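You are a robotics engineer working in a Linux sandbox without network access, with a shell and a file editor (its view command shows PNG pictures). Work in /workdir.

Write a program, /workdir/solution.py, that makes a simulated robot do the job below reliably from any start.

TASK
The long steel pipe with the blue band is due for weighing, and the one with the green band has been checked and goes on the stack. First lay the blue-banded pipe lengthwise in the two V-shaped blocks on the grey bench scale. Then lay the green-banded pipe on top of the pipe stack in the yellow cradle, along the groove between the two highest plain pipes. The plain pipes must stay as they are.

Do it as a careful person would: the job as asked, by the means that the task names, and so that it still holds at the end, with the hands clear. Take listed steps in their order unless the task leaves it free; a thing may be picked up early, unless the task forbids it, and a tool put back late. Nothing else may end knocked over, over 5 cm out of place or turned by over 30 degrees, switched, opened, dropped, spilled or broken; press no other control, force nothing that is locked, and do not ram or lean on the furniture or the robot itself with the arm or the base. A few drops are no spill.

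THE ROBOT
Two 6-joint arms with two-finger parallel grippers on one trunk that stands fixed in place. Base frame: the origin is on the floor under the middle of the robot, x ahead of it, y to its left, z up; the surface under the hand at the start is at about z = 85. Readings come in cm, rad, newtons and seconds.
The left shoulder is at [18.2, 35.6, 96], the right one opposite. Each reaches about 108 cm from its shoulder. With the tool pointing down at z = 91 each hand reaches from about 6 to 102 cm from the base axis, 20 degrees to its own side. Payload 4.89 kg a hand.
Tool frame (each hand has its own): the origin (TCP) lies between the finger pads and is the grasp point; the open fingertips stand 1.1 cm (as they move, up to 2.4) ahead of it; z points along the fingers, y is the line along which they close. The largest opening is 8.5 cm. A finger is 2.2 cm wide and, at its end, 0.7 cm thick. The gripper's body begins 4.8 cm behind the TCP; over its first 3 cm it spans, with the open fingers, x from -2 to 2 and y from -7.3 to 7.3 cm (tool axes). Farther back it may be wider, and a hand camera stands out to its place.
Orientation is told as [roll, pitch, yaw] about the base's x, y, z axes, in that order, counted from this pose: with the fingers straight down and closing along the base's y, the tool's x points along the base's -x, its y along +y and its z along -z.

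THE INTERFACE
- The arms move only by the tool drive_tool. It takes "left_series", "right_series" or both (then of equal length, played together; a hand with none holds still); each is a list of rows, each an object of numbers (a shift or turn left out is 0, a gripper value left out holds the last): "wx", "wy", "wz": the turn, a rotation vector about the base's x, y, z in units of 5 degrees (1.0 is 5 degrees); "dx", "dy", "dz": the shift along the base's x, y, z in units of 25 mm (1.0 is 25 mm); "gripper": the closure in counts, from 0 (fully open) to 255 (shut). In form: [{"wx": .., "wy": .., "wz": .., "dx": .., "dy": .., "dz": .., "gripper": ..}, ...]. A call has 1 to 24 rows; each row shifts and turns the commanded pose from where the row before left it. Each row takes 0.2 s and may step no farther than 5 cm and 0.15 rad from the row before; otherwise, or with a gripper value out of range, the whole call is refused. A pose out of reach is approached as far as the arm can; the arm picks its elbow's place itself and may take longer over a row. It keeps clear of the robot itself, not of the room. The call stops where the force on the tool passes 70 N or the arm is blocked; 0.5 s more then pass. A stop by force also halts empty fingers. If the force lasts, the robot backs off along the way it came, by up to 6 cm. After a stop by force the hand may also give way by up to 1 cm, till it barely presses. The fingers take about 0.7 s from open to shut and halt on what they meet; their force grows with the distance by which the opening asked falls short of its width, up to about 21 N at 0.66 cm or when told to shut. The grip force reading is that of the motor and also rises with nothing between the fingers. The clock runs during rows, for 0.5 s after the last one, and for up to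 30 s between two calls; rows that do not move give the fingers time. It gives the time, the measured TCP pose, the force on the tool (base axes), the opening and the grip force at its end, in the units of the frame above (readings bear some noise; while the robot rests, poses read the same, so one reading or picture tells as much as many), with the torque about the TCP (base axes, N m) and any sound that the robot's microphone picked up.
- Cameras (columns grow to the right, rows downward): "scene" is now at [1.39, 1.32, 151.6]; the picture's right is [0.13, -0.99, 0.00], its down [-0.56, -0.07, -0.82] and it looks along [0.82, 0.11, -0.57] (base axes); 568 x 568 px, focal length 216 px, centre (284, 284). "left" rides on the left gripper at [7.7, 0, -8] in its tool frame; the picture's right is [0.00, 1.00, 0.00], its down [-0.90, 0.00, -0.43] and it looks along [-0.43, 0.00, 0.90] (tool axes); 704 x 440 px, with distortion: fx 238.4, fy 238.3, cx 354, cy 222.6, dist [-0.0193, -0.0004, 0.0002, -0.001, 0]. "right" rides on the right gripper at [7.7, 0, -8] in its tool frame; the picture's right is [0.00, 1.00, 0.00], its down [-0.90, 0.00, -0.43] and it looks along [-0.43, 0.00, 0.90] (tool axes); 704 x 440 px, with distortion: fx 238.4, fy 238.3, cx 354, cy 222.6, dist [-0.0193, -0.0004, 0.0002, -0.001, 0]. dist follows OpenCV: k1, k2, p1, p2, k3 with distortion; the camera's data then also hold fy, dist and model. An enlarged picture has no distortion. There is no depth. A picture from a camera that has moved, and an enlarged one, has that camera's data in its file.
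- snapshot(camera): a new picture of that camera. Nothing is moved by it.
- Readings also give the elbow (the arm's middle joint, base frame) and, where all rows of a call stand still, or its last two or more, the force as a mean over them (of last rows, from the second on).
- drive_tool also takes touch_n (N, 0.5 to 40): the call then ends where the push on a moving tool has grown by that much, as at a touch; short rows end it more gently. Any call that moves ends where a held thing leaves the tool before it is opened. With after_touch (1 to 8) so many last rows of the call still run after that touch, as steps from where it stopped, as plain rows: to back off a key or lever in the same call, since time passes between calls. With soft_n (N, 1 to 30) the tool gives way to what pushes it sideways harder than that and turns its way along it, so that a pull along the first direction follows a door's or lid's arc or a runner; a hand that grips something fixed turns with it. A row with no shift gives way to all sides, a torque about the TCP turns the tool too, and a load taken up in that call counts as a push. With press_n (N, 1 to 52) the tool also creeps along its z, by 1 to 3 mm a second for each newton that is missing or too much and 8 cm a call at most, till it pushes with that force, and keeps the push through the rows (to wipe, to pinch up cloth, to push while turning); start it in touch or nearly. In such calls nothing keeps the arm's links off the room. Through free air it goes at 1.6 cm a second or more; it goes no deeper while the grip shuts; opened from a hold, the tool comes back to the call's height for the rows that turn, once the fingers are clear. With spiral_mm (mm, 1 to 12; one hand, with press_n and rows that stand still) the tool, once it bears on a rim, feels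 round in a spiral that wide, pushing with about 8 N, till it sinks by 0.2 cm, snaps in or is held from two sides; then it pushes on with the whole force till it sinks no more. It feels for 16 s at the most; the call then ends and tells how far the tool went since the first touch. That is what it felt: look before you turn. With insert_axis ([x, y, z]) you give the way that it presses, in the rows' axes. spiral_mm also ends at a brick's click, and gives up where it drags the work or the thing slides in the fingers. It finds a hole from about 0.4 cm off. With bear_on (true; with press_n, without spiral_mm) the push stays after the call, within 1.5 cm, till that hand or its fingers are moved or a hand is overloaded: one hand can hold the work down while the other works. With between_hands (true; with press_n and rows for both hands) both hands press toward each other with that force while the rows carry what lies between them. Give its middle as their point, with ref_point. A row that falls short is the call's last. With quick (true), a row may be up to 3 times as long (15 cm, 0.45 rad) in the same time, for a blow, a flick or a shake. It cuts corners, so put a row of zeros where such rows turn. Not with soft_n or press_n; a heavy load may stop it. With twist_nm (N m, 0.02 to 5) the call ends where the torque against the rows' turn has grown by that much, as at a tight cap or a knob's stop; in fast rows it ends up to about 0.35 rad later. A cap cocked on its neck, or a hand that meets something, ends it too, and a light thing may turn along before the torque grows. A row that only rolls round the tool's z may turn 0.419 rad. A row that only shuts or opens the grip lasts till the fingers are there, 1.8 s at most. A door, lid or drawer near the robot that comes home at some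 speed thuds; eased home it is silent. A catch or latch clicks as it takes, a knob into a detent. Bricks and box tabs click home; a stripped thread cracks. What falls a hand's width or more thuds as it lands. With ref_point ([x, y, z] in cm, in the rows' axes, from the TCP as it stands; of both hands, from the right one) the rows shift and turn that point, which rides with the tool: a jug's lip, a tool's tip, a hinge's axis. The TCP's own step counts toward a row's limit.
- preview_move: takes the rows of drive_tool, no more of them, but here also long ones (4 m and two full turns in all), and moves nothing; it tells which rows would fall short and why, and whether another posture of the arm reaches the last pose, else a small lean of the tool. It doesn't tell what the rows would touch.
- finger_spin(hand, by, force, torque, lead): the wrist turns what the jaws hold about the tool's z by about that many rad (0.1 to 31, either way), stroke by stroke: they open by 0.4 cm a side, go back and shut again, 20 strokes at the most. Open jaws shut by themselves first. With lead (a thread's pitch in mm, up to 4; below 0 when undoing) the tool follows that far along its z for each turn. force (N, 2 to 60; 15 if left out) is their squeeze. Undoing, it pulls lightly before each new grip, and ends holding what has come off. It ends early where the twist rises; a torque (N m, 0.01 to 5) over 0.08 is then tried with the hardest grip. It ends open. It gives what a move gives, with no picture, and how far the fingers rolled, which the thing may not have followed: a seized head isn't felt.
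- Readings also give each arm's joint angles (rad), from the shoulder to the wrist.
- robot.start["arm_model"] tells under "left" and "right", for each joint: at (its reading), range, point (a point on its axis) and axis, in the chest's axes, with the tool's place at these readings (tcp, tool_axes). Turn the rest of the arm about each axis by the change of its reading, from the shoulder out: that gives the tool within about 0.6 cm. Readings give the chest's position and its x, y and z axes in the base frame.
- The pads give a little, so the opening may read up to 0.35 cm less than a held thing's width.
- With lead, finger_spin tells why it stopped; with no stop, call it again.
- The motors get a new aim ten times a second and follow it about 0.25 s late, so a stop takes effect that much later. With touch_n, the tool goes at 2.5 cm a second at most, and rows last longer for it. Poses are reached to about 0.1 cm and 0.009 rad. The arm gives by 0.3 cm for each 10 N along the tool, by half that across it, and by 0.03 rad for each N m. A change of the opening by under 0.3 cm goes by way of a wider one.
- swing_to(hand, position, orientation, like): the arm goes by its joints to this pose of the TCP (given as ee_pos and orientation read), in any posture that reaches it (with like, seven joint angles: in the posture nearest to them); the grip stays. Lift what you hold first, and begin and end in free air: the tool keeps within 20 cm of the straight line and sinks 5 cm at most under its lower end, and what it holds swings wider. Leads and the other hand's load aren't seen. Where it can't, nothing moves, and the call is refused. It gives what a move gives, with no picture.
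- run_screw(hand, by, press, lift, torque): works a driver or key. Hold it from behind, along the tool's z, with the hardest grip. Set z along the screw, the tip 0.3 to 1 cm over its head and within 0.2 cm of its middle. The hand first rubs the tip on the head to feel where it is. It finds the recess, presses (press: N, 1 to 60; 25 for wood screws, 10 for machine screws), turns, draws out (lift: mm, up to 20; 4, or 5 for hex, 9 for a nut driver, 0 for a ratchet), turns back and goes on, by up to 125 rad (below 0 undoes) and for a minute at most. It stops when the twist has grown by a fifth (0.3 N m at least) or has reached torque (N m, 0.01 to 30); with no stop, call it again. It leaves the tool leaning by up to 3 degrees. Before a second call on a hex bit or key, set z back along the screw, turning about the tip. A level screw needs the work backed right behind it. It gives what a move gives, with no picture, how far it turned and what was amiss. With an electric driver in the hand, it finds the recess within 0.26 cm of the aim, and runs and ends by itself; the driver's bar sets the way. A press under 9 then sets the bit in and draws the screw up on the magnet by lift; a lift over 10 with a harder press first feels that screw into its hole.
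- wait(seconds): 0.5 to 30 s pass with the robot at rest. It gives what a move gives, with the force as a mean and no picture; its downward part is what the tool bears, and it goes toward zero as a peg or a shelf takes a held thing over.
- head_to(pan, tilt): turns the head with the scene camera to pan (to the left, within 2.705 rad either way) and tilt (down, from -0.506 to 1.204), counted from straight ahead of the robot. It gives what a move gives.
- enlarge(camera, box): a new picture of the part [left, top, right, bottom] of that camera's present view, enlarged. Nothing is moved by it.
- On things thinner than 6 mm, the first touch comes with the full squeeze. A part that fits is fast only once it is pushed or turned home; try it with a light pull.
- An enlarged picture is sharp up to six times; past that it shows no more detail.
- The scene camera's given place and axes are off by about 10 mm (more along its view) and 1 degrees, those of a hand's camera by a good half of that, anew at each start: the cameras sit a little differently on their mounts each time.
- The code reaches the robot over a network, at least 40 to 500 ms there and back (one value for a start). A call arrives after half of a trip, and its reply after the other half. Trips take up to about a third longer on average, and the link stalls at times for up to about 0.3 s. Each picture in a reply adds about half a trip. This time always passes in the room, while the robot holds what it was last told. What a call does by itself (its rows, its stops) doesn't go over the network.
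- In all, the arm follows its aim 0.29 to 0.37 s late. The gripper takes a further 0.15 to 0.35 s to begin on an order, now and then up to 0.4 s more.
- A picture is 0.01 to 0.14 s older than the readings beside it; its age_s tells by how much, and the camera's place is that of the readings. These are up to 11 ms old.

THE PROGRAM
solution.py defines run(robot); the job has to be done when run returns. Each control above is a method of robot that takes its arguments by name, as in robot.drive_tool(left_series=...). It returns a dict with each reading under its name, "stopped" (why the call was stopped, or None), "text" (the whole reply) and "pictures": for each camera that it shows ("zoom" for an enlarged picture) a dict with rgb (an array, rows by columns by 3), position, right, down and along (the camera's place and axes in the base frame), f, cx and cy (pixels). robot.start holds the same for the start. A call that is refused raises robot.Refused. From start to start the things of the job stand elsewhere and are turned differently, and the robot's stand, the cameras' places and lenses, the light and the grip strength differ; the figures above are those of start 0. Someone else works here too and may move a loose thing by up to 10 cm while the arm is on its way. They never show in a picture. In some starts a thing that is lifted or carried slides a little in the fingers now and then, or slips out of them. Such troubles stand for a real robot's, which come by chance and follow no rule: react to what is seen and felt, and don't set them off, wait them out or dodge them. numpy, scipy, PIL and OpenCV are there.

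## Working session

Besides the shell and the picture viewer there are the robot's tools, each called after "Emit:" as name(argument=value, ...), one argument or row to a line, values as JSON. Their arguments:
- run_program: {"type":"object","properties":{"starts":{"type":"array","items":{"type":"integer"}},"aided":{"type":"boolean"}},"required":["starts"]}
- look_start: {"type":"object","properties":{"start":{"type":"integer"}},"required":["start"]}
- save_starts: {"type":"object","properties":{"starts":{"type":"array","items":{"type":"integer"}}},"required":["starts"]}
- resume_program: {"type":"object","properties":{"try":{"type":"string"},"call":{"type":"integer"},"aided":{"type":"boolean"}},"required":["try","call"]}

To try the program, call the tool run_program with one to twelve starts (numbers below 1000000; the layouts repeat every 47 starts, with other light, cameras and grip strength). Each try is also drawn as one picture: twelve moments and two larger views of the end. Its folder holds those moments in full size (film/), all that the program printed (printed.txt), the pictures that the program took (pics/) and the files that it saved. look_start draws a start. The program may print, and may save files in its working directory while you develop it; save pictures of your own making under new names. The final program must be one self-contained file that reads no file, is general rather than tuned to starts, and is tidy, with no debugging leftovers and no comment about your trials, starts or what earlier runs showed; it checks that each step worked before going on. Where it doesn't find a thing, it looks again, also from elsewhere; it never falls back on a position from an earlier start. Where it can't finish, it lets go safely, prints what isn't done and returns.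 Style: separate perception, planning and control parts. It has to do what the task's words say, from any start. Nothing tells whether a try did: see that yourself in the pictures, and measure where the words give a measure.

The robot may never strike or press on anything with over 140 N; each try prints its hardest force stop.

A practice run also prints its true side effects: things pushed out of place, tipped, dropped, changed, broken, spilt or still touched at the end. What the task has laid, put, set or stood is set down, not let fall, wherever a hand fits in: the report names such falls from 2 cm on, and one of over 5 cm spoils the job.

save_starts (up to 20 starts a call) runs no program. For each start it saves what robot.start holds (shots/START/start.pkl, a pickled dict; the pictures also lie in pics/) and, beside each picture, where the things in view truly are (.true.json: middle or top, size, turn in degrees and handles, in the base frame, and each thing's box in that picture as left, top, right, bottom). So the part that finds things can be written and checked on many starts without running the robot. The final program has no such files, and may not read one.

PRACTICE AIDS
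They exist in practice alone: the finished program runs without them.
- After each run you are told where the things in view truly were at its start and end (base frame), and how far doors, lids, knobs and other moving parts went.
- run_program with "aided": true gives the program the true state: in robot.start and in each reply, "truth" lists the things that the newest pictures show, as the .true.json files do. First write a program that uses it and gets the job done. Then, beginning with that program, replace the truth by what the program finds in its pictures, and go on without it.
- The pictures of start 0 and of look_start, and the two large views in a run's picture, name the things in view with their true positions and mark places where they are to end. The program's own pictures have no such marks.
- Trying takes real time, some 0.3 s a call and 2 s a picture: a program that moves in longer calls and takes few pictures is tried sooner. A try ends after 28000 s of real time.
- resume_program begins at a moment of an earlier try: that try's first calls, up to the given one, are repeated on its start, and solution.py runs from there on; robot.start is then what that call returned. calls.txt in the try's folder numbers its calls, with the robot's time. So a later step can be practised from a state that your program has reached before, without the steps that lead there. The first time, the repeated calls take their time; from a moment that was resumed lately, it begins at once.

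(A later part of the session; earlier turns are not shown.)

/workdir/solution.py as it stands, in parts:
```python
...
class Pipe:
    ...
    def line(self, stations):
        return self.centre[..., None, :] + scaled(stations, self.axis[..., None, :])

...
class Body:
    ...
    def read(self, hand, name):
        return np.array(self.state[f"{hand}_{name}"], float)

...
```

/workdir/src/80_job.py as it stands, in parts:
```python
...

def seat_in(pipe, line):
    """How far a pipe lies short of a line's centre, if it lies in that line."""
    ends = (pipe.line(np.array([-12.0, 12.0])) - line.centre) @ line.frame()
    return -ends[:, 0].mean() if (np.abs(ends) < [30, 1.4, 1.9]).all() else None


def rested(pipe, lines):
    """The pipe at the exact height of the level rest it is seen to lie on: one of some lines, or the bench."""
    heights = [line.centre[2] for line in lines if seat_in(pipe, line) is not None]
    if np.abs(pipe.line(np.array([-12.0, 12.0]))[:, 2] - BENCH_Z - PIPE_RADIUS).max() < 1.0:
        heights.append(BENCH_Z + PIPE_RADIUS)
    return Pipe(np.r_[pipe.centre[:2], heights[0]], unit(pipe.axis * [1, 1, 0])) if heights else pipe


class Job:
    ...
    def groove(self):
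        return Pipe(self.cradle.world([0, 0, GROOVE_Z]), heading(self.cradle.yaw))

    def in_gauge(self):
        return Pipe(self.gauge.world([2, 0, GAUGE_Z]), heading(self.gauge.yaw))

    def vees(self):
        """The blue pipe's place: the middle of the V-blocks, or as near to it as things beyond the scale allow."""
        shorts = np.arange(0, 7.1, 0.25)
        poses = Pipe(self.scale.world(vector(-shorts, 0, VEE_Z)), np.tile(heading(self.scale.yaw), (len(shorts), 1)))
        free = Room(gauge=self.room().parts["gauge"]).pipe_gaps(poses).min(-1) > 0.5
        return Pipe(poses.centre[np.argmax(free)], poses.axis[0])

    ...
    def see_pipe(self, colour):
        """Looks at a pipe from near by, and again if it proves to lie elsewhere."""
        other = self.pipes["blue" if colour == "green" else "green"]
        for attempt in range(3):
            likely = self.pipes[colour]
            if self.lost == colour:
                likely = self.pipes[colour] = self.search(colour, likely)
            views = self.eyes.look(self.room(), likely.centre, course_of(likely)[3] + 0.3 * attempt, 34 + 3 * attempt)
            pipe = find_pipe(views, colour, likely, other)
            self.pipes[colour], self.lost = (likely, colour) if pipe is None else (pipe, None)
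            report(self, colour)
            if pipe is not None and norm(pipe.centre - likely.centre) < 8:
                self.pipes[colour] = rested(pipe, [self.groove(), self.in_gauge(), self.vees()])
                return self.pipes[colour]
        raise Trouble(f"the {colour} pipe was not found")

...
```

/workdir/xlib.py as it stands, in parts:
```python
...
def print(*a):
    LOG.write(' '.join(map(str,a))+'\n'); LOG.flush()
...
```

```bash
cd /workdir; python final.py; cp solution.py clean_034.py; rm -rf src_034; cp -r src src_034; grep -c "NO ROUTE" runs/034_*/log.txt | tr '\n' ' '; echo; grep -H "OOR\|NO ROUTE\|passed\|force" runs/034_*/log.txt | cut -c1-260; for s in 519 523 524; do echo == $s; grep -B14 -A1 TROUBLE runs/034_start$s/log.txt | cut -c1-200; done
```

```text
lines 1519 longest 132
unused []
undefined []
runs/034_start508/log.txt:0 runs/034_start516/log.txt:0 runs/034_start517/log.txt:0 runs/034_start518/log.txt:0 runs/034_start519/log.txt:0 runs/034_start520/log.txt:0 runs/034_start521/log.txt:0 runs/034_start522/log.txt:0 runs/034_start523/log.txt:0 runs/034_start524/log.txt:0 runs/034_start525/log.txt:0 runs/034_start526/log.txt:0 
runs/034_start508/log.txt:  47 _straddle/take L 65.1 50.2 109.9 F[-1, -1, 2] T0.0 o8.54 | [75.8, 50.0, 110.9] stopped in row 23 (left hand): the force on the tool changed by as muc 
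runs/034_start508/log.txt:  106 _straddle/take L 73.7 50.0 110.0 F[0, 0, 1] T-0.0 o8.52 | [62.5, 50.0, 110.9] stopped in row 23 (left hand): the force on the tool changed by as muc 
runs/034_start508/log.txt:  112 _straddle/take R 43.1 50.6 110.2 F[1, 0, 1] T0.0 o8.50 | [62.5, 50.0, 110.9] stopped in row 23 (right hand): the force on the tool changed by as mu 
runs/034_start508/log.txt:  200 _straddle/take L 45.3 27.2 87.9 F[0, -1, 0] T-0.0 o8.51 | [42.6, 8.0, 88.8] stopped in row 22 (left hand): the force on the tool changed by as muc 
runs/034_start508/log.txt:  206 _straddle/take R 41.8 0.5 87.9 F[1, 1, 0] T0.0 o8.51 | [42.6, 8.0, 88.8] stopped in row 24 (right hand): the force on the tool changed by as mu 
runs/034_start508/log.txt:  285 _straddle/take R 82.1 -40.6 95.2 F[0, 0, 1] T-0.0 o8.53 | [81.6, -40.5, 96.2] stopped in row 24 (right hand): the force on the tool changed by as mu 
runs/034_start508/log.txt:  351 _straddle/take L 63.0 -20.2 93.5 F[0, 0, 1] T-0.0 o8.52 | [77.9, -20.0, 94.4] stopped in row 23 (left hand): the force on the tool changed by as muc 
runs/034_start508/log.txt:  358 _straddle/take R 88.7 -19.9 93.4 F[0, 0, 1] T0.0 o8.52 | [77.9, -20.0, 94.4] stopped in row 24 (right hand): the force on the tool changed by as mu 
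runs/034_start508/log.txt:  433 _straddle/take L 46.1 27.6 87.8 F[-1, 0, 1] T-0.0 o8.53 | [45.6, 15.2, 88.8] stopped in row 24 (left hand): the force on the tool changed by as muc 
runs/034_start508/log.txt:  440 _straddle/take R 44.9 -4.3 87.9 F[0, -1, 2] T-0.0 o8.53 | [45.6, 15.2, 88.8] stopped in row 24 (right hand): the force on the tool changed by as mu 
runs/034_start508/log.txt:  504 _straddle/take L 51.7 50.0 110.0 F[0, 0, 1] T-0.0 o8.51 | [61.8, 50.0, 111.0] stopped in row 24 (left hand): the force on the tool changed by as muc 
runs/034_start516/log.txt:  46 _straddle/take L 70.3 40.0 109.9 F[0, -1, 1] T-0.0 o8.52 | [80.8, 40.0, 110.9] stopped in row 23 (left hand): the force on the tool changed by as muc 
runs/034_start516/log.txt:  103 _straddle/take L 78.6 40.2 110.0 F[0, 0, 1] T-0.0 o8.49 | [67.3, 40.0, 110.9] stopped in row 23 (left hand): the force on the tool changed by as muc 
runs/034_start516/log.txt:  110 _straddle/take R 48.3 40.5 110.1 F[0, 0, 0] T-0.0 o8.53 | [67.3, 40.0, 110.9] stopped in row 23 (right hand): the force on the tool changed by as mu 
runs/034_start516/log.txt:  203 _straddle/take L 47.4 16.5 87.9 F[0, 0, 0] T0.0 o8.47 | [46.4, -1.8, 88.8] stopped in row 24 (left hand): the force on the tool changed by as muc 
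runs/034_start516/log.txt:  210 _straddle/take R 45.7 -13.0 87.8 F[1, 0, 1] T0.0 o8.54 | [46.4, -1.8, 88.8] stopped in row 22 (right hand): the force on the tool changed by as mu 
runs/034_start516/log.txt:  283 _straddle/take R 49.9 -46.2 88.5 F[0, 1, 0] T-0.0 o8.51 | [67.3, -48.6, 93.1] stopped in row 23 (right hand): the force on the tool changed by as mu 
runs/034_start516/log.txt:  372 _straddle/take L 65.0 -27.5 95.8 F[1, 1, -1] T-0.0 o8.51 | [82.9, -33.5, 92.9] stopped in row 24 (left hand): the force on the tool changed by as muc 
runs/034_start516/log.txt:  379 _straddle/take R 86.3 -34.9 91.3 F[-1, 1, 2] T0.0 o8.50 | [82.9, -33.5, 92.9] stopped in row 24 (right hand): the force on the tool changed by as mu 
runs/034_start516/log.txt:  446 _straddle/take L 46.9 16.3 87.8 F[-1, 0, 0] T-0.0 o8.52 | [47.2, 4.9, 88.8] stopped in row 22 (left hand): the force on the tool changed by as muc 
runs/034_start516/log.txt:  452 _straddle/take R 47.4 -14.5 87.9 F[0, -1, 0] T0.0 o8.52 | [47.2, 4.9, 88.8] stopped in row 22 (right hand): the force on the tool changed by as mu 
runs/034_start516/log.txt:  513 _straddle/take L 57.0 40.2 110.0 F[0, -1, 3] T0.0 o8.50 | [66.7, 40.0, 111.0] stopped in row 23 (left hand): the force on the tool changed by as muc 
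runs/034_start517/log.txt:  48 _straddle/take L 65.2 49.8 109.9 F[0, 0, 0] T-0.0 o8.52 | [75.8, 50.0, 110.9] stopped in row 24 (left hand): the force on the tool changed by as muc 
runs/034_start517/log.txt:  109 _straddle/take L 73.7 50.1 110.0 F[0, 0, 0] T-0.0 o8.51 | [62.5, 50.0, 110.9] stopped in row 24 (left hand): the force on the tool changed by as muc 
runs/034_start517/log.txt:  116 _straddle/take R 43.3 50.5 110.1 F[-1, -1, 1] T0.0 o8.52 | [62.5, 50.0, 110.9] stopped in row 23 (right hand): the force on the tool changed by as mu 
runs/034_start517/log.txt:  199 _straddle/take L 44.0 28.3 87.8 F[0, -1, 0] T-0.0 o8.56 | [43.2, 9.1, 88.8] stopped in row 24 (left hand): the force on the tool changed by as muc 
runs/034_start517/log.txt:  206 _straddle/take R 43.0 1.5 87.8 F[1, 0, 1] T-0.0 o8.52 | [43.2, 9.1, 88.8] stopped in row 23 (right hand): the force on the tool changed by as mu 
runs/034_start517/log.txt:  296 _straddle/take L 71.5 -20.4 93.5 F[-1, 1, 0] T0.0 o8.49 | [79.8, -20.0, 94.4] stopped in row 24 (left hand): the force on the tool changed by as muc 
runs/034_start517/log.txt:  303 _straddle/take R 87.1 -19.7 93.5 F[0, 0, 0] T0.0 o8.52 | [79.8, -20.0, 94.4] stopped in row 24 (right hand): the force on the tool changed by as mu 
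runs/034_start517/log.txt:  367 _straddle/take L 45.1 27.1 87.9 F[0, 1, 0] T0.0 o8.51 | [44.7, 15.1, 88.8] stopped in row 22 (left hand): the force on the tool changed by as muc 
runs/034_start517/log.txt:  373 _straddle/take R 44.5 -4.2 87.8 F[-1, 0, 1] T-0.0 o8.54 | [44.4, 15.1, 88.8] stopped in row 23 (right hand): the force on the tool changed by as mu 
runs/034_start517/log.txt:  444 _straddle/take L 51.8 49.8 110.0 F[-1, 0, 1] T0.0 o8.50 | [61.7, 50.0, 111.0] stopped in row 23 (left hand): the force on the tool changed by as muc 
runs/034_start518/log.txt:  57 _straddle/take L 70.4 44.9 109.9 F[1, -1, 0] T-0.0 o8.52 | [80.8, 45.0, 110.9] stopped in row 24 (left hand): the force on the tool changed by as muc 
runs/034_start518/log.txt:  115 _straddle/take L 78.3 45.5 110.0 F[0, 1, 0] T0.0 o8.53 | [67.5, 45.0, 110.9] stopped in row 24 (left hand): the force on the tool changed by as muc 
runs/034_start518/log.txt:  122 _straddle/take R 48.2 45.7 110.2 F[0, -2, 1] T0.0 o8.50 | [67.5, 45.0, 110.9] stopped in row 24 (right hand): the force on the tool changed by as mu 
runs/034_start518/log.txt:  222 _straddle/take L 46.9 18.2 87.9 F[0, -1, 0] T0.0 o8.49 | [46.6, 2.6, 88.8] stopped in row 22 (left hand): the force on the tool changed by as muc 
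runs/034_start518/log.txt:  229 _straddle/take R 46.1 -8.6 87.8 F[-1, 0, 0] T-0.0 o8.52 | [46.6, 2.6, 88.8] stopped in row 24 (right hand): the force on the tool changed by as mu 
runs/034_start518/log.txt:  302 _straddle/take R 44.5 -43.1 88.5 F[0, 0, 0] T-0.0 o8.52 | [61.9, -44.3, 93.1] stopped in row 21 (right hand): the force on the tool changed by as mu 
runs/034_start518/log.txt:  305 _straddle/take R 44.6 -43.2 88.5 F[0, 0, 1] T-0.0 o8.52 | [61.9, -44.3, 93.1] stopped in row 5 (right hand): the force on the tool changed by as muc 
runs/034_start518/log.txt:  399 _straddle/take L 76.8 -25.5 93.6 F[1, 0, 0] T0.0 o8.52 | [84.8, -25.0, 94.4] stopped in row 24 (left hand): the force on the tool changed by as muc 
runs/034_start518/log.txt:  406 _straddle/take R 90.8 -25.1 93.5 F[0, -1, 0] T-0.0 o8.52 | [84.8, -25.0, 94.4] stopped in row 23 (right hand): the force on the tool changed by as mu 
runs/034_start518/log.txt:  470 _straddle/take L 46.4 21.6 87.8 F[-1, 1, 0] T0.0 o8.52 | [46.7, 10.8, 88.8] stopped in row 22 (left hand): the force on the tool changed by as muc 
runs/034_start518/log.txt:  477 _straddle/take R 46.8 -8.4 88.0 F[0, 0, 1] T-0.0 o8.52 | [46.7, 10.8, 88.8] stopped in row 24 (right hand): the force on the tool changed by as mu 
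runs/034_start518/log.txt:  542 _straddle/take L 56.9 45.2 110.0 F[0, 0, 1] T-0.0 o8.53 | [66.9, 45.0, 111.0] stopped in row 23 (left hand): the force on the tool changed by as muc 
runs/034_start519/log.txt:  45 _straddle/take L 75.9 44.9 109.9 F[0, 0, 1] T-0.0 o8.52 | [75.8, 45.0, 110.9] stopped in row 23 (left hand): the force on the tool changed by as muc 
runs/034_start519/log.txt:  110 _straddle/take L 65.3 45.1 110.0 F[0, 1, 0] T-0.0 o8.50 | [62.9, 45.0, 110.9] stopped in row 14 (left hand): the force on the tool changed by as muc 
runs/034_start519/log.txt:  112 _straddle/take L 65.3 45.5 110.0 F[0, -2, 0] T-0.0 o8.50 | [62.9, 45.0, 110.9] stopped in row 3 (left hand): the force on the tool changed by as much 
runs/034_start519/log.txt:  115 _straddle/take L 65.3 45.1 110.0 F[-1, 0, 1] T0.0 o8.50 | [62.9, 45.0, 110.9] stopped in row 4 (left hand): the force on the tool changed by as much 
runs/034_start519/log.txt:  117 _straddle/take L 65.2 44.7 110.0 F[2, -2, 1] T0.0 o8.50 | [62.9, 45.0, 110.9] stopped in row 4 (left hand): the force on the tool changed by as much 
runs/034_start519/log.txt:  119 _straddle/take L 65.2 44.5 110.1 F[-1, 2, -2] T0.0 o8.50 | [62.9, 45.0, 110.9] stopped in row 3 (left hand): the force on the tool changed by as much 
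runs/034_start519/log.txt:  122 _straddle/take L 65.2 44.7 110.0 F[-2, 0, 1] T0.0 o8.50 | [62.9, 45.0, 110.9] stopped in row 4 (left hand): the force on the tool changed by as much 
runs/034_start519/log.txt:  124 _straddle/take L 65.1 45.2 110.0 F[0, 0, 0] T0.0 o8.50 | [62.9, 45.0, 110.9] stopped in row 3 (left hand): the force on the tool changed by as much 
runs/034_start519/log.txt:  176 _straddle/take L 74.5 45.2 110.0 F[0, 0, 1] T-0.0 o8.50 | [62.9, 45.0, 110.9] stopped in row 24 (left hand): the force on the tool changed by as muc 
runs/034_start519/log.txt:  182 _straddle/take R 43.5 45.7 110.2 F[0, -1, 1] T-0.0 o8.54 | [62.9, 45.0, 110.9] stopped in row 22 (right hand): the force on the tool changed by as mu 
runs/034_start519/log.txt:  263 _straddle/take L 49.6 21.0 87.8 F[0, 0, 0] T-0.0 o8.51 | [46.2, 4.2, 88.8] stopped in row 24 (left hand): the force on the tool changed by as muc 
runs/034_start519/log.txt:  269 _straddle/take R 44.0 -8.4 87.9 F[0, 0, 0] T-0.0 o8.49 | [46.2, 4.2, 88.8] stopped in row 23 (right hand): the force on the tool changed by as mu 
runs/034_start519/log.txt:  341 _straddle/take R 75.2 -45.5 95.2 F[0, 0, 0] T0.0 o8.51 | [74.3, -45.5, 96.2] stopped in row 23 (right hand): the force on the tool changed by as mu 
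runs/034_start519/log.txt:  407 _straddle/take L 72.0 -25.4 93.6 F[0, -1, 0] T0.0 o8.55 | [78.8, -25.0, 94.4] stopped in row 24 (left hand): the force on the tool changed by as muc 
runs/034_start519/log.txt:  414 _straddle/take R 86.2 -24.9 93.4 F[0, 0, 1] T0.0 o8.53 | [78.8, -25.0, 94.4] stopped in row 24 (right hand): the force on the tool changed by as mu 
runs/034_start519/log.txt:  482 _straddle/take L 45.8 22.1 87.8 F[-1, 0, 0] T0.0 o8.52 | [45.6, 11.1, 88.8] stopped in row 24 (left hand): the force on the tool changed by as muc 
runs/034_start519/log.txt:  488 _straddle/take R 45.1 -8.3 87.9 F[0, 1, 0] T-0.0 o8.50 | [45.6, 11.1, 88.8] stopped in row 23 (right hand): the force on the tool changed by as mu 
runs/034_start519/log.txt:  548 _straddle/take L 52.1 44.9 110.0 F[-1, -1, 0] T0.0 o8.53 | [61.9, 45.0, 111.0] stopped in row 22 (left hand): the force on the tool changed by as muc 
runs/034_start520/log.txt:  46 _straddle/take L 65.2 45.3 109.9 F[0, 0, 1] T-0.0 o8.53 | [75.8, 45.0, 110.9] stopped in row 24 (left hand): the force on the tool changed by as muc 
runs/034_start520/log.txt:  104 _straddle/take L 74.3 45.4 110.0 F[-1, 1, 1] T-0.0 o8.53 | [62.0, 45.0, 110.9] stopped in row 23 (left hand): the force on the tool changed by as muc 
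runs/034_start520/log.txt:  111 _straddle/take R 43.8 45.6 110.1 F[1, 0, 0] T-0.0 o8.50 | [62.0, 45.0, 110.9] stopped in row 23 (right hand): the force on the tool changed by as mu 
runs/034_start520/log.txt:  192 _straddle/take L 44.2 22.2 87.8 F[-1, 0, 0] T-0.0 o8.50 | [43.7, 3.1, 88.8] stopped in row 24 (left hand): the force on the tool changed by as muc 
runs/034_start520/log.txt:  198 _straddle/take R 43.3 -4.3 87.8 F[0, 0, 0] T0.0 o8.53 | [43.7, 3.1, 88.8] stopped in row 23 (right hand): the force on the tool changed by as mu 
runs/034_start520/log.txt:  284 _straddle/take L 71.7 -25.4 93.5 F[0, 0, 0] T0.0 o8.52 | [79.8, -25.0, 94.4] stopped in row 24 (left hand): the force on the tool changed by as muc 
runs/034_start520/log.txt:  290 _straddle/take R 86.8 -25.2 93.4 F[-1, 0, 0] T0.0 o8.54 | [79.8, -25.0, 94.4] stopped in row 24 (right hand): the force on the tool changed by as mu 
runs/034_start520/log.txt:  356 _straddle/take L 45.5 21.5 87.8 F[0, 0, 1] T-0.0 o8.53 | [45.3, 10.1, 88.8] stopped in row 24 (left hand): the force on the tool changed by as muc 
runs/034_start520/log.txt:  363 _straddle/take R 44.9 -9.0 87.9 F[-1, -1, 2] T0.0 o8.52 | [45.3, 10.1, 88.8] stopped in row 23 (right hand): the force on the tool changed by as mu 
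runs/034_start520/log.txt:  433 _straddle/take L 51.6 45.3 110.0 F[-1, 0, 0] T0.0 o8.51 | [61.6, 45.0, 111.0] stopped in row 22 (left hand): the force on the tool changed by as muc 
runs/034_start521/log.txt:  47 _straddle/take L 65.0 40.3 110.0 F[-1, 0, 0] T-0.0 o8.54 | [75.8, 40.0, 110.9] stopped in row 24 (left hand): the force on the tool changed by as muc 
runs/034_start521/log.txt:  104 _straddle/take L 75.7 40.0 109.9 F[-1, -1, 0] T-0.0 o8.51 | [62.6, 40.0, 110.9] stopped in row 24 (left hand): the force on the tool changed by as muc 
runs/034_start521/log.txt:  111 _straddle/take R 44.3 40.4 110.0 F[0, 0, 1] T-0.0 o8.53 | [62.6, 40.0, 110.9] stopped in row 24 (right hand): the force on the tool changed by as mu 
runs/034_start521/log.txt:  209 _straddle/take L 43.6 12.9 87.8 F[0, 0, 0] T-0.0 o8.51 | [42.6, -1.8, 88.8] stopped in row 23 (left hand): the force on the tool changed by as muc 
runs/034_start521/log.txt:  216 _straddle/take R 41.2 -21.0 87.8 F[1, 0, 0] T0.0 o8.53 | [42.6, -1.8, 88.8] stopped in row 24 (right hand): the force on the tool changed by as mu 
runs/034_start521/log.txt:  294 _straddle/take R 35.0 -50.7 89.3 F[1, -1, 0] T-0.0 o8.54 | [48.9, -54.4, 93.3] stopped in row 23 (right hand): the force on the tool changed by as mu 
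runs/034_start521/log.txt:  388 _straddle/take L 77.0 -7.9 88.8 F[-2, 1, 1] T-0.0 o8.56 | [73.6, -26.6, 90.3] stopped in row 24 (left hand): the force on the tool changed by as muc 
runs/034_start521/log.txt:  394 _straddle/take R 70.5 -45.4 89.9 F[0, 0, 1] T0.0 o8.55 | [74.3, -57.7, 96.2] stopped in row 22 (right hand): the force on the tool changed by as mu 
runs/034_start521/log.txt:  462 _straddle/take L 45.8 17.1 87.8 F[0, 0, -1] T0.0 o8.52 | [47.3, 5.0, 88.8] stopped in row 23 (left hand): the force on the tool changed by as muc 
< truncated lines 87-111 >
...7.0 -13.9 87.9 F[1, -1, 1] T-0.0 o8.52 | [46.9, 2.8, 88.8] stopped in row 24 (right hand): the force on the tool changed by as mu 
runs/034_start523/log.txt:  597 _straddle/take L 52.0 40.3 110.0 F[-1, 0, 1] T-0.0 o8.54 | [61.9, 40.0, 110.9] stopped in row 24 (left hand): the force on the tool changed by as muc 
runs/034_start524/log.txt:  54 _straddle/take L 70.3 44.9 109.9 F[-1, -1, 1] T-0.0 o8.51 | [80.8, 45.0, 110.9] stopped in row 24 (left hand): the force on the tool changed by as muc 
runs/034_start524/log.txt:  117 _straddle/take L 78.2 45.3 110.0 F[-2, 0, 2] T-0.0 o8.53 | [67.2, 45.0, 110.9] stopped in row 23 (left hand): the force on the tool changed by as muc 
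runs/034_start524/log.txt:  123 _straddle/take R 48.2 45.6 110.2 F[0, 0, 0] T-0.0 o8.53 | [67.2, 45.0, 110.9] stopped in row 22 (right hand): the force on the tool changed by as mu 
runs/034_start524/log.txt:  166 leave/lay_on_bench L 47.1 14.1 89.5 F[0, 0, 1] T-0.0 o8.50 R 44.2 -15.9 88.2 F[0, 0, 0] T-0.0 o8.51 | [46.5, 3.2, 88.8]  OOR
runs/034_start524/log.txt:  210 _straddle/take L 48.4 22.6 87.8 F[0, 0, 0] T-0.0 o8.50 | [46.5, 3.2, 88.8] stopped in row 22 (left hand): the force on the tool changed by as muc 
runs/034_start524/log.txt:  216 _straddle/take R 46.1 -4.0 87.8 F[0, 0, 1] T-0.0 o8.51 | [46.5, 3.2, 88.8] stopped in row 23 (right hand): the force on the tool changed by as mu 
runs/034_start524/log.txt:  233 _lead/carry L 37.9 8.3 94.8 F[-2, 1, -30] T-0.9 o8.36 R 44.8 -17.4 96.6 F[0, -1, 2] T-0.0 o7.37 | [41.9, -10.4, 91.5] stopped in row 9 (right hand): the force on the tool passed its limit  
runs/034_start524/log.txt:  292 _straddle/take L 37.5 9.2 87.8 F[0, 0, 0] T0.0 o8.54 | [41.6, -10.1, 88.8] stopped in row 24 (left hand): the force on the tool changed by as muc 
runs/034_start524/log.txt:  299 _straddle/take R 43.3 -17.1 87.8 F[1, 0, 0] T0.0 o8.48 | [41.6, -10.1, 88.8] stopped in row 24 (right hand): the force on the tool changed by as mu 
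runs/034_start524/log.txt:  385 _straddle/take L 35.6 8.0 87.9 F[-1, 0, 1] T-0.0 o8.50 | [41.2, -10.8, 88.8] stopped in row 21 (left hand): the force on the tool changed by as muc 
runs/034_start524/log.txt:  392 _straddle/take R 43.2 -17.8 87.8 F[0, 0, 0] T-0.0 o8.53 | [41.2, -10.8, 88.8] stopped in row 24 (right hand): the force on the tool changed by as mu 
runs/034_start524/log.txt:  487 _straddle/take L 68.5 -25.2 93.5 F[-2, 2, 2] T-0.0 o8.53 | [83.7, -25.0, 94.4] stopped in row 24 (left hand): the force on the tool changed by as muc 
runs/034_start524/log.txt:  494 _straddle/take R 92.6 -24.8 93.5 F[0, 2, -1] T-0.0 o8.52 | [83.7, -25.0, 94.4] stopped in row 24 (right hand): the force on the tool changed by as mu 
runs/034_start524/log.txt:  558 _straddle/take L 44.9 20.6 87.8 F[0, 0, 1] T-0.0 o8.49 | [45.4, 10.0, 88.8] stopped in row 22 (left hand): the force on the tool changed by as muc 
runs/034_start524/log.txt:  564 _straddle/take R 45.4 -9.2 87.9 F[0, 0, 0] T-0.0 o8.52 | [45.4, 10.0, 88.8] stopped in row 22 (right hand): the force on the tool changed by as mu 
runs/034_start524/log.txt:  637 _straddle/take L 56.6 44.9 110.0 F[-1, 0, 1] T0.0 o8.51 | [66.2, 45.0, 111.0] stopped in row 24 (left hand): the force on the tool changed by as muc 
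runs/034_start525/log.txt:  46 _straddle/take L 65.1 45.4 109.9 F[0, -1, 0] T-0.0 o8.52 | [75.8, 45.0, 110.9] stopped in row 24 (left hand): the force on the tool changed by as muc 
runs/034_start525/log.txt:  106 _straddle/take L 74.7 45.0 109.9 F[0, 0, 1] T0.0 o8.51 | [62.5, 45.0, 110.9] stopped in row 24 (left hand): the force on the tool changed by as muc 
runs/034_start525/log.txt:  112 _straddle/take R 44.7 45.7 110.2 F[-1, 0, 0] T-0.0 o8.52 | [62.5, 45.0, 110.9] stopped in row 22 (right hand): the force on the tool changed by as mu 
runs/034_start525/log.txt:  189 _straddle/take L 44.9 22.2 87.9 F[1, 0, 0] T-0.0 o8.53 | [43.6, 3.1, 88.8] stopped in row 24 (left hand): the force on the tool changed by as muc 
runs/034_start525/log.txt:  196 _straddle/take R 43.0 -8.9 87.8 F[1, -1, 0] T0.0 o8.54 | [43.6, 3.1, 88.8] stopped in row 24 (right hand): the force on the tool changed by as mu 
runs/034_start525/log.txt:  268 _straddle/take R 77.8 -45.4 95.2 F[0, 0, 0] T-0.0 o8.54 | [76.7, -45.5, 96.2] stopped in row 24 (right hand): the force on the tool changed by as mu 
runs/034_start525/log.txt:  333 _straddle/take L 63.2 -25.1 93.5 F[-1, 1, 0] T-0.0 o8.50 | [75.6, -25.0, 94.4] stopped in row 23 (left hand): the force on the tool changed by as muc 
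runs/034_start525/log.txt:  340 _straddle/take R 86.1 -24.9 93.5 F[-1, 0, 0] T0.0 o8.51 | [75.6, -25.0, 94.4] stopped in row 23 (right hand): the force on the tool changed by as mu 
runs/034_start525/log.txt:  408 _straddle/take L 47.2 21.6 87.8 F[0, -1, 0] T0.0 o8.52 | [46.9, 10.0, 88.8] stopped in row 23 (left hand): the force on the tool changed by as muc 
runs/034_start525/log.txt:  414 _straddle/take R 46.0 -8.6 88.0 F[-1, -1, 1] T0.0 o8.52 | [46.9, 10.0, 88.8] stopped in row 22 (right hand): the force on the tool changed by as mu 
runs/034_start525/log.txt:  479 _straddle/take L 51.9 45.4 110.0 F[1, 1, 0] T0.1 o8.50 | [61.9, 45.0, 111.0] stopped in row 24 (left hand): the force on the tool changed by as muc 
runs/034_start526/log.txt:  45 _straddle/take L 75.8 40.2 109.9 F[-1, 0, 0] T-0.0 o8.53 | [75.8, 40.0, 110.9] stopped in row 23 (left hand): the force on the tool changed by as muc 
runs/034_start526/log.txt:  100 _straddle/take L 75.2 40.3 113.2 F[0, -2, 1] T0.1 o8.54 | [62.4, 40.0, 110.9] stopped in row 11 (left hand): the force on the tool changed by as muc 
runs/034_start526/log.txt:  105 _straddle/take L 75.1 40.4 110.0 F[0, 0, 1] T0.0 o8.54 | [62.4, 40.0, 110.9] stopped in row 15 (left hand): the force on the tool changed by as muc 
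runs/034_start526/log.txt:  112 _straddle/take R 43.5 40.6 110.2 F[1, -1, 1] T-0.0 o8.51 | [62.4, 40.0, 110.9] stopped in row 23 (right hand): the force on the tool changed by as mu 
runs/034_start526/log.txt:  204 _straddle/take L 44.9 13.5 87.9 F[0, 0, 2] T-0.0 o8.50 | [43.5, -2.4, 88.8] stopped in row 23 (left hand): the force on the tool changed by as muc 
runs/034_start526/log.txt:  210 _straddle/take R 42.3 -13.5 87.8 F[1, 0, -1] T0.0 o8.53 | [43.5, -2.4, 88.8] stopped in row 24 (right hand): the force on the tool changed by as mu 
runs/034_start526/log.txt:  246 leave L 48.5 -46.5 89.0 F[2, 0, 0] T-0.0 o8.48 R 75.3 -50.1 94.8 F[0, 0, 0] T0.0 o8.53 | [64.0, -48.4, 93.1] stopped in row 1 (left hand): the force on the tool passed its limit a 
runs/034_start526/log.txt:  280 _straddle/take R 46.6 -45.8 88.5 F[0, -1, 0] T0.0 o8.53 | [64.0, -48.4, 93.1] stopped in row 22 (right hand): the force on the tool changed by as mu 
runs/034_start526/log.txt:  360 _straddle/take L 61.5 -28.1 95.2 F[1, 1, 1] T-0.0 o8.48 | [79.8, -33.8, 92.6] stopped in row 23 (left hand): the force on the tool changed by as muc 
runs/034_start526/log.txt:  366 _straddle/take R 84.4 -35.5 90.8 F[0, 0, 1] T-0.0 o8.49 | [79.8, -33.8, 92.6] stopped in row 24 (right hand): the force on the tool changed by as mu 
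runs/034_start526/log.txt:  432 _straddle/take L 44.5 17.3 87.8 F[0, -1, 1] T-0.0 o8.52 | [45.3, 3.5, 88.8] stopped in row 23 (left hand): the force on the tool changed by as muc 
runs/034_start526/log.txt:  439 _straddle/take R 46.3 -13.9 87.9 F[0, 0, 0] T0.0 o8.49 | [45.3, 3.5, 88.8] stopped in row 24 (right hand): the force on the tool changed by as mu 
runs/034_start526/log.txt:  503 _straddle/take L 51.9 40.2 110.0 F[0, -1, 1] T0.0 o8.53 | [61.8, 40.0, 111.0] stopped in row 23 (left hand): the force on the tool changed by as muc 
== 519
  112 _straddle/take L 65.3 45.5 110.0 F[0, -2, 0] T-0.0 o8.50 | [62.9, 45.0, 110.9] stopped in row 3 (left hand): the force on the tool changed by as much 
  114 _straddle/take L 65.4 45.2 110.5 F[0, 0, -1] T0.0 o8.50 | [62.9, 45.0, 110.9]  
  115 _straddle/take L 65.3 45.1 110.0 F[-1, 0, 1] T0.0 o8.50 | [62.9, 45.0, 110.9] stopped in row 4 (left hand): the force on the tool changed by as much 
  116 _straddle/take L 65.4 44.6 110.5 F[0, 0, 0] T0.0 o8.50 | [62.9, 45.0, 110.9]  
  117 _straddle/take L 65.2 44.7 110.0 F[2, -2, 1] T0.0 o8.50 | [62.9, 45.0, 110.9] stopped in row 4 (left hand): the force on the tool changed by as much 
  118 _straddle/take L 65.2 44.5 110.2 F[0, 7, -2] T0.1 o8.50 | [62.9, 45.0, 110.9]  
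  119 _straddle/take L 65.2 44.5 110.1 F[-1, 2, -2] T0.0 o8.50 | [62.9, 45.0, 110.9] stopped in row 3 (left hand): the force on the tool changed by as much 
  120 _straddle/take L 65.3 44.7 110.6 F[1, 0, 0] T0.0 o8.50 | [62.9, 45.0, 110.9]  
  122 _straddle/take L 65.2 44.7 110.0 F[-2, 0, 1] T0.0 o8.50 | [62.9, 45.0, 110.9] stopped in row 4 (left hand): the force on the tool changed by as much 
  123 _straddle/take L 65.1 45.1 110.3 F[-1, -1, 1] T-0.0 o8.50 | [62.9, 45.0, 110.9]  
  124 _straddle/take L 65.1 45.2 110.0 F[0, 0, 0] T0.0 o8.50 | [62.9, 45.0, 110.9] stopped in row 3 (left hand): the force on the tool changed by as much 
  125 _straddle/take L 65.1 45.5 110.3 F[1, -4, -1] T0.0 o8.50 | [62.9, 45.0, 110.9]  
  127 leave/lay_on_bench L 65.1 45.5 110.3 F[0, -4, -2] T-0.0 o8.50 R 49.6 40.4 115.5 F[1, -1, 0] T-0.0 o8.54 | [62.9, 45.0, 110.9]  
  130 leave/lay_on_bench L 65.5 45.6 118.0 F[0, -1, 0] T0.0 o8.50 R 50.0 35.2 121.0 F[0, 0, 0] T-0.0 o8.54 | [62.9, 45.0, 110.9]  
TROUBLE the fingers did not get round the pipe
SEARCH 2 [62.83, 45.46, 110.21]
== 523
  378 _straddle/take L 72.2 -30.6 93.7 F[0, 1, 0] T-0.0 o8.53 | [79.8, -30.0, 94.4] stopped in row 24 (left hand): the force on the tool changed by as muc 
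  380 _straddle/take L 72.2 -30.5 93.9 F[0, 0, 0] T0.0 o8.53 | [79.8, -30.0, 94.4]  
  385 _straddle/take R 86.5 -30.3 93.5 F[-1, 1, 1] T0.0 o8.52 | [79.8, -30.0, 94.4] stopped in row 24 (right hand): the force on the tool changed by as mu 
  387 _straddle/take R 86.5 -30.2 93.6 F[1, 0, 0] T0.0 o8.52 | [79.8, -30.0, 94.4]  
  389 take/lay_on_bench L 72.2 -30.5 93.8 F[1, 0, 0] T0.2 o7.62 R 86.5 -30.2 93.6 F[0, 3, 0] T0.0 o7.64 | [79.8, -30.0, 94.4]  
  392 _twist/take L 72.2 -30.6 93.7 F[0, -3, -1] T-2.7 o8.59 R 86.6 -30.2 93.4 F[2, 8, -1] T2.7 o8.64 | [79.8, -30.0, 94.4]  
  394 carry/lay_on_bench L 72.2 -30.6 93.8 F[-7, 2, -18] T-1.7 o8.59 R 86.6 -30.3 93.6 F[4, 6, -15] T2.3 o8.62 | [79.8, -30.1, 94.5]  
  396 _lead/carry L 71.2 -30.1 96.1 F[-3, -5, -27] T-1.9 o8.59 R 85.7 -29.6 96.5 F[3, 5, -18] T2.4 o8.63 | [78.9, -29.5, 96.8]  
  LIFT 45.8 -0.25
  398 _meet/carry L 71.3 -29.8 95.8 F[-1, -7, -31] T-2.0 o8.59 R 85.7 -29.4 95.9 F[1, 7, -15] T2.5 o8.63 | [78.9, -29.3, 96.3]  
  400 _lead/carry L 67.4 -26.4 107.2 F[3, -1, -30] T-2.3 o8.59 R 81.8 -26.6 106.8 F[-1, 2, -16] T2.0 o8.64 | [75.0, -26.6, 107.0]  
  403 _lead/carry L 54.5 -0.5 96.8 F[0, 0, 0] T0.0 o4.84 R 64.8 -10.3 95.0 F[0, 0, 1] T-0.0 o5.16 | [59.6, -6.8, 88.8] stopped in row 12 (left hand): the held thing left the tool; the comma 
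  406 leave/lay_on_bench L 54.5 -0.6 96.8 F[0, 0, 0] T-0.0 o8.51 R 64.9 -10.4 94.9 F[0, -1, 0] T0.0 o8.48 | [60.2, -5.9, 88.8]  
  409 leave/lay_on_bench L 56.9 2.4 103.2 F[0, 0, 0] T0.0 o8.51 R 65.0 -10.2 102.4 F[-1, 1, 0] T-0.0 o8.48 | [60.2, -5.9, 88.8]  
TROUBLE the pipe slipped out of a hand
SEARCH 2 [59.9, -5.83, 89.49]
== 524
  216 _straddle/take R 46.1 -4.0 87.8 F[0, 0, 1] T-0.0 o8.51 | [46.5, 3.2, 88.8] stopped in row 23 (right hand): the force on the tool changed by as mu 
  218 _straddle/take R 46.0 -4.0 87.9 F[0, 0, 0] T0.0 o8.51 | [46.5, 3.2, 88.8]  
  220 take L 48.2 22.6 87.9 F[-2, 0, 0] T-0.1 o7.60 R 46.0 -4.0 88.0 F[-4, 0, 1] T-0.2 o7.59 | [46.6, 3.2, 88.8]  
  222 take L 48.2 22.6 87.9 F[-3, -1, -1] T0.0 o7.60 R 46.0 -4.0 87.9 F[-1, 0, 0] T0.0 o7.59 | [46.6, 3.2, 88.8]  
  224 _twist/take L 48.3 22.6 87.9 F[1, -3, 0] T-2.2 o8.62 R 46.0 -4.0 87.9 F[-4, -3, -1] T2.5 o8.59 | [46.6, 3.3, 88.8]  
  226 carry L 48.4 22.6 88.6 F[-2, -1, -15] T-2.1 o8.62 R 46.0 -4.0 88.2 F[2, -1, -30] T2.4 o8.59 | [46.7, 3.3, 89.2]  
  228 _lead/carry L 48.3 22.6 91.3 F[-4, 0, -13] T-2.2 o8.62 R 46.0 -4.0 91.3 F[4, 0, -34] T3.2 o8.59 | [46.6, 3.3, 92.1]  
  LIFT 47.2 0.07
  229 _meet/carry L 48.2 22.7 90.1 F[-4, 1, -12] T-2.2 o8.62 R 46.0 -4.0 90.2 F[3, -1, -34] T3.1 o8.59 | [46.6, 3.3, 90.9]  
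  231 _lead/carry L 48.3 22.6 90.9 F[-2, 1, -13] T-2.2 o8.62 R 46.1 -4.0 91.0 F[3, -1, -34] T3.1 o8.59 | [46.7, 3.2, 91.7]  
  233 _lead/carry L 37.9 8.3 94.8 F[-2, 1, -30] T-0.9 o8.36 R 44.8 -17.4 96.6 F[0, -1, 2] T-0.0 o7.37 | [41.9, -10.4, 91.5] stopped in row 9 (right hand): the force on the tool passed its limit  
  234 _twist/_keep_tight L 38.1 8.2 95.8 F[1, 0, 0] T0.0 o3.69 R 44.6 -17.6 95.5 F[0, 0, 0] T-0.0 o0.00 | [41.8, -10.1, 88.8] stopped in row 3 (left hand): the held thing left the tool; the comman 
  237 leave L 38.0 8.1 95.7 F[0, 0, 0] T0.0 o8.54 R 44.6 -17.6 95.5 F[0, -1, 0] T-0.0 o8.48 | [41.8, -10.1, 88.8]  
  239 leave L 39.1 8.7 103.2 F[0, 0, 0] T0.0 o8.54 R 45.1 -17.4 103.0 F[0, 1, 0] T0.0 o8.48 | [41.8, -10.1, 88.8]  
TROUBLE the pipe slipped out of a hand
SEARCH 2 [41.69, -9.68, 88.57]
--
  307 take L 37.5 9.3 87.9 F[0, 3, 0] T-0.4 o7.61 R 43.1 -17.2 88.0 F[-2, -1, 0] T0.1 o7.58 | [41.6, -10.1, 88.8]  
  310 _twist/take L 37.6 9.5 87.8 F[-3, 9, 0] T-1.2 o8.47 R 43.1 -17.3 87.8 F[1, 2, 0] T2.3 o8.58 | [41.6, -10.1, 88.8]  
  312 _twist/_tighten L 37.5 9.5 87.8 F[-3, 12, 0] T-1.4 o8.59 R 43.1 -17.3 87.9 F[2, 0, 0] T2.9 o8.58 | [41.5, -10.2, 88.8]  
  313 _twist/_tighten L 37.6 9.6 87.8 F[1, 11, 0] T-1.7 o8.59 R 43.1 -17.4 87.9 F[0, -5, -2] T2.4 o8.58 | [41.6, -10.3, 88.8]  
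  314 _twist/_tighten L 37.6 9.6 87.8 F[2, 12, 3] T-1.7 o8.63 R 43.1 -17.4 88.0 F[-1, -8, -2] T2.9 o8.63 | [41.6, -10.3, 88.8]  
  316 _twist/_tighten L 37.6 9.7 87.8 F[-5, 18, 2] T-2.0 o8.63 R 43.1 -17.5 88.0 F[2, -6, 0] T2.9 o8.63 | [41.6, -10.4, 88.8]  
  317 _twist/_tighten L 37.6 9.7 87.8 F[-3, 20, 4] T-1.9 o8.63 R 43.1 -17.5 88.0 F[2, -8, 0] T2.9 o8.63 | [41.6, -10.4, 88.8]  
  319 _twist/_tighten L 37.6 9.6 88.0 F[2, 15, 2] T-0.5 o7.98 R 43.2 -17.5 88.1 F[2, -10, 1] T2.3 o8.59 | [41.5, -10.6, 88.8]  
  321 _twist/_tighten L 37.8 9.5 88.2 F[4, 12, 8] T-0.6 o7.82 R 43.1 -17.6 88.0 F[1, -11, 0] T2.4 o8.59 | [41.3, -10.6, 88.8]  
  323 _twist/_tighten L 37.8 9.4 88.3 F[3, 8, 9] T-0.4 o7.68 R 43.1 -17.5 88.0 F[1, -9, -1] T2.4 o8.59 | [41.2, -10.6, 88.8]  
  325 settle/put_down L 37.8 9.4 88.5 F[1, 8, 0] T-0.2 o7.38 R 43.1 -17.5 88.0 F[-1, -10, 2] T2.1 o8.59 | [41.1, -10.6, 88.8]  
  326 _twist/leave L 37.8 9.8 88.8 F[3, 9, 8] T0.1 o6.42 R 43.1 -17.4 88.1 F[1, 2, -1] T1.2 o8.33 | [41.2, -10.8, 88.8] stopped in row 3 (left hand): the held thing left the tool; the comman 
  328 leave L 37.9 9.8 88.8 F[1, 0, 0] T0.0 o8.50 R 43.0 -17.4 88.1 F[2, 1, 1] T0.0 o8.53 | [41.2, -10.8, 88.8]  
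  331 leave L 37.9 9.9 96.1 F[1, 0, 0] T-0.0 o8.50 R 42.6 -17.6 95.5 F[0, 0, -1] T-0.0 o8.53 | [41.2, -10.8, 88.8]  
TROUBLE the jaws did not jam on the pipe
SEARCH 2 [41.2, -10.56, 88.35]
```

```bash
cd /workdir; grep -E "^SEE|^MOVE|TROUBLE|SEARCH" runs/034_start519/log.txt | head -16 | cut -c1-220; grep -B8 "246 leave" runs/034_start526/log.txt | cut -c1-170; echo; grep -h "^SEE.*err" runs/034_*/log.txt | sed 's/.*err //' | python -c "
import sys,ast,numpy as np
e=np.array([ast.literal_eval(l) for l in sys.stdin if l.strip()!='None']); print(len(e), np.percentile(np.abs(e),[50,90,99,100],axis=0).round(2))"
```

```text
SEE v8 scale [80.44, -45.56] 0.17 [80.4, -45.5, 92.3]
SEE v8 gauge [75.93, -25.15] 0.42 
SEE v8 cradle [76.33, 44.9] 0.05 
SEE v8 blue [[1.0, 1.0], [0.4, 0.9], [0.4, 0.8]] [75.84, 44.78, 110.4] [179.61, 1.91] err [0.04, -0.22, -0.5]
SEE v8 green [[0.2, 0.8], [0.5, 0.8], [0.6, 1.0]] [79.1, -24.81, 94.61] [0.14, -0.34] err [0.3, 0.19, 0.21]
SEE v10 blue [[1.0, 1.0], [0.9, 0.9], [0.8, 1.0]] [75.86, 45.01, 111.02] [179.99, -0.16] err [0.06, 0.01, 0.12]
MOVE blue f0.00 u0.7 l s0 l-0 p0 f0 t1 goal [62.83, 44.89, 110.9, 0.05, 0.0, 0.0] z [110.9, 110.9]
SEE v12 blue [[1.0, 1.0], [0.9, 0.9], [0.8, 0.8]] [62.75, 44.96, 109.37] [-179.83, 5.43] err [-0.15, -0.04, -1.53]
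MOVE blue f1.12 u9.6 l s2 l1 p-3 f0 t1 r s-13 l43 p-1 f0 t0 goal [43.34, 3.25, 88.8, 82.91, 0.0, -19.46] z [109.37, 124.85, 100.63, 92.3, 88.8]
TROUBLE the fingers did not get round the pipe
SEARCH 2 [62.83, 45.46, 110.21]
SEE v16 blue [[1.0, 1.0], [0.9, 1.0], [0.8, 0.9]] [62.93, 44.84, 110.78] [179.63, 0.45] err [0.03, -0.16, -0.12]
SEE v18 blue [[1.0, 1.0], [0.9, 1.0], [0.8, 0.9]] [62.88, 44.91, 110.82] [179.87, 0.25] err [-0.02, -0.09, -0.08]
MOVE blue f0.00 u6.4 l s12 l9 p-0 f0 t1 r s-19 l35 p-0 f0 t0 goal [45.33, 4.21, 88.8, 78.19, 0.0, -11.72] z [110.9, 116.96, 103.27, 105.56, 88.8]
SEE v20 scale [80.19, -45.43] 0.8 [80.4, -45.5, 92.3]
SEE v22 blue [[1.0, 1.0], [0.9, 0.9], [0.9, 1.0]] [46.1, 4.1, 89.11] [-101.67, -0.57] err [-0.1, -0.1, 0.31]
  234 settle/_lay L 48.6 -46.5 90.5 F[-4, 5, -22] T-4.0 o8.51 R 75.2 -50.2 95.8 F[4, -4, -25] T2.8 o8.51 | [64.1, -48.4, 94.5]  
  236 settle/_lay L 48.6 -46.4 89.9 F[-2, 4, -22] T-4.0 o8.51 R 75.3 -50.1 95.2 F[1, -4, -26] T2.7 o8.51 | [64.1, -48.3, 93.9]  
  237 settle/_lay L 48.7 -46.4 89.3 F[-1, 3, -21] T-3.9 o8.51 R 75.3 -50.2 94.5 F[0, -4, -25] T3.0 o8.51 | [64.1, -48.4, 93.2]  
  238 settle/_lay L 48.7 -46.5 89.0 F[-3, 4, -13] T-3.8 o8.56 R 75.3 -50.2 94.5 F[0, -4, -18] T3.1 o8.51 | [64.1, -48.4, 93.1]  
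  240 settle/_lay L 48.7 -46.4 89.1 F[-1, 7, -9] T-3.7 o8.59 R 75.2 -50.2 94.5 F[1, -6, -3] T2.8 o8.57 | [64.1, -48.4, 93.1]  
  241 settle/_lay L 48.7 -46.3 89.1 F[-4, 3, -5] T-3.9 o8.59 R 75.2 -50.2 94.5 F[-2, -2, -3] T3.1 o8.58 | [64.1, -48.3, 93.1]  
  242 settle/_lay L 48.7 -46.2 89.2 F[-3, -1, -3] T-3.0 o8.59 R 75.2 -50.2 94.4 F[-5, 0, -2] T2.7 o8.58 | [64.1, -48.3, 93.1]  
  244 _twist/leave L 48.7 -46.3 89.5 F[2, 4, 2] T-0.0 o7.72 R 75.3 -50.2 94.7 F[0, -7, 4] T-0.1 o7.63 | [64.1, -48.4, 93.1]  
  246 leave L 48.5 -46.5 89.0 F[2, 0, 0] T-0.0 o8.48 R 75.3 -50.1 94.8 F[0, 0, 0] T0.0 o8.53 | [64.0, -48.4, 93.1] stopped in row 1 (left hand): the force on the tool pas

148 [[0.09 0.07 0.18]
 [0.24 0.26 0.55]
 [0.57 0.48 1.14]
 [0.64 0.56 1.53]]
```

```bash
cd /workdir; python - <<'E'
def sub(f,a,b,n=1):
    s=open(f).read(); assert s.count(a)>=1,(f,a); s=s.replace(a,b) if n==0 else s.replace(a,b,n); open(f,'w').write(s)
f='src/80_job.py'
sub(f,'def seat_in(pipe, line):','def seat_in(pipe, line, leeway=1.9):')
sub(f,'if it lies in that line."""','if it lies in that line, give or take some leeway in height."""')
sub(f,'[30, 1.4, 1.9]','[30, 1.4, leeway]')
sub(f,'def rested(pipe, lines):','def rested(pipe, rests):')
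sub(f,'one of some lines, or the bench."""','the bench, or one of some (line, leeway)."""')
sub(f,'for line in lines if seat_in(pipe, line) is not None]','for line, leeway in rests if seat_in(pipe, line, leeway) is not None]')
sub(f,'rested(pipe, [self.groove(), self.in_gauge(), self.vees()])','rested(pipe, [(self.groove(), 3.5), (self.in_gauge(), 1.9), (self.vees(), 1.9)])')
E
python final.py; cp solution.py clean_035.py; rm -rf src_035; cp -r src src_035; diff clean_029.py solution.py | grep '^>' | cut -c1-150
```

```text
lines 1519 longest 132
unused []
undefined []
>     if len(views) < 2:
>         return None
>         if not views:
>             return None
> def plan_route(arms, room, now, goal, apart):
>     """Corners of a free path in joint space that keeps the arms so far apart; an arm without a goal stays."""
>             low, high = arms[hand].low + [0, 0, 0.3, 0, 3.4, 0], arms[hand].high - [0, 0, 0.1, 0, 0.45, 0]
>         checks = [(gap_between(*spheres.values()), apart)]
>         apart = gap_between(spheres, other)
>         faults = shortfall(slack, 2) + shortfall(room.arm_gaps(spheres).min(0), 4) + shortfall(apart, 3)
>         cramped = shortfall(apart, 8) + 10 * shortfall(2.5, angles[:, 4])
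>         return (20 * faults + 2 * cramped + 0.2 * in_sight + 12 * dot(rows[:, :2], rows[:, :2]) + 8 * (rows[:, 3] - 1) ** 2
> PARKED = np.array([-0.9, -0.3, 1.5, 1.2, 1.571, -0.9])
> 
> 
>         """Takes arms to the given joint angles, if need be by way of the parked pose; tells whether they got there."""
>         return self._go_round(room, goal) or self._go_round(room, dict.fromkeys(HANDS, PARKED)) and self._go_round(room, goal)
> 
>     def _go_round(self, room, goal):
>         now = {hand: self.joints(hand) for hand in HANDS}
>         route = plan_route(self.arms, room, now, goal, 6.0) or plan_route(self.arms, room, now, goal, 2.0)
>         if not route:
>             return False
>         ran = self.follow(poses_at, 4.2, 0.125, rest=2)
>         if self.state["stopped"]:
>         return ran or all(np.abs(self.joints(hand) - goal[hand]).max() < 0.15 for hand in goal)
>             if goal and self.body.travel(room, goal):
>                 for hand in goal:
>                     views[hand].append(self.snap(hand))
>             if len(views[hand]) > 1 and not self.mounts[hand].any():
>         goal, views = {HANDS[hand == "left"]: PARKED}, []
>             if joints is not None and self.body.travel(room, {**goal, hand: joints}):
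> def seat_in(pipe, line, leeway=1.9):
>     """How far a pipe lies short of a line's centre, if it lies in that line, give or take some leeway in height."""
>     return -ends[:, 0].mean() if (np.abs(ends) < [30, 1.4, leeway]).all() else None
> def rested(pipe, rests):
>     """The pipe at the exact height of the level rest it is seen to lie on: the bench, or one of some (line, leeway)."""
>     heights = [line.centre[2] for line, leeway in rests if seat_in(pipe, line, leeway) is not None]
>                 self.pipes[colour] = rested(pipe, [(self.groove(), 3.5), (self.in_gauge(), 1.9), (self.vees(), 1.9)])
>         if not self.body.travel(self.room(), {**dict.fromkeys(HANDS, PARKED), **goal}):
>             raise Trouble(f"the arms found no way to the {colour} pipe")
>             if not self.body.travel(self.room(), dict.fromkeys(HANDS, PARKED)):
>                 raise Trouble("they found no way back")
```

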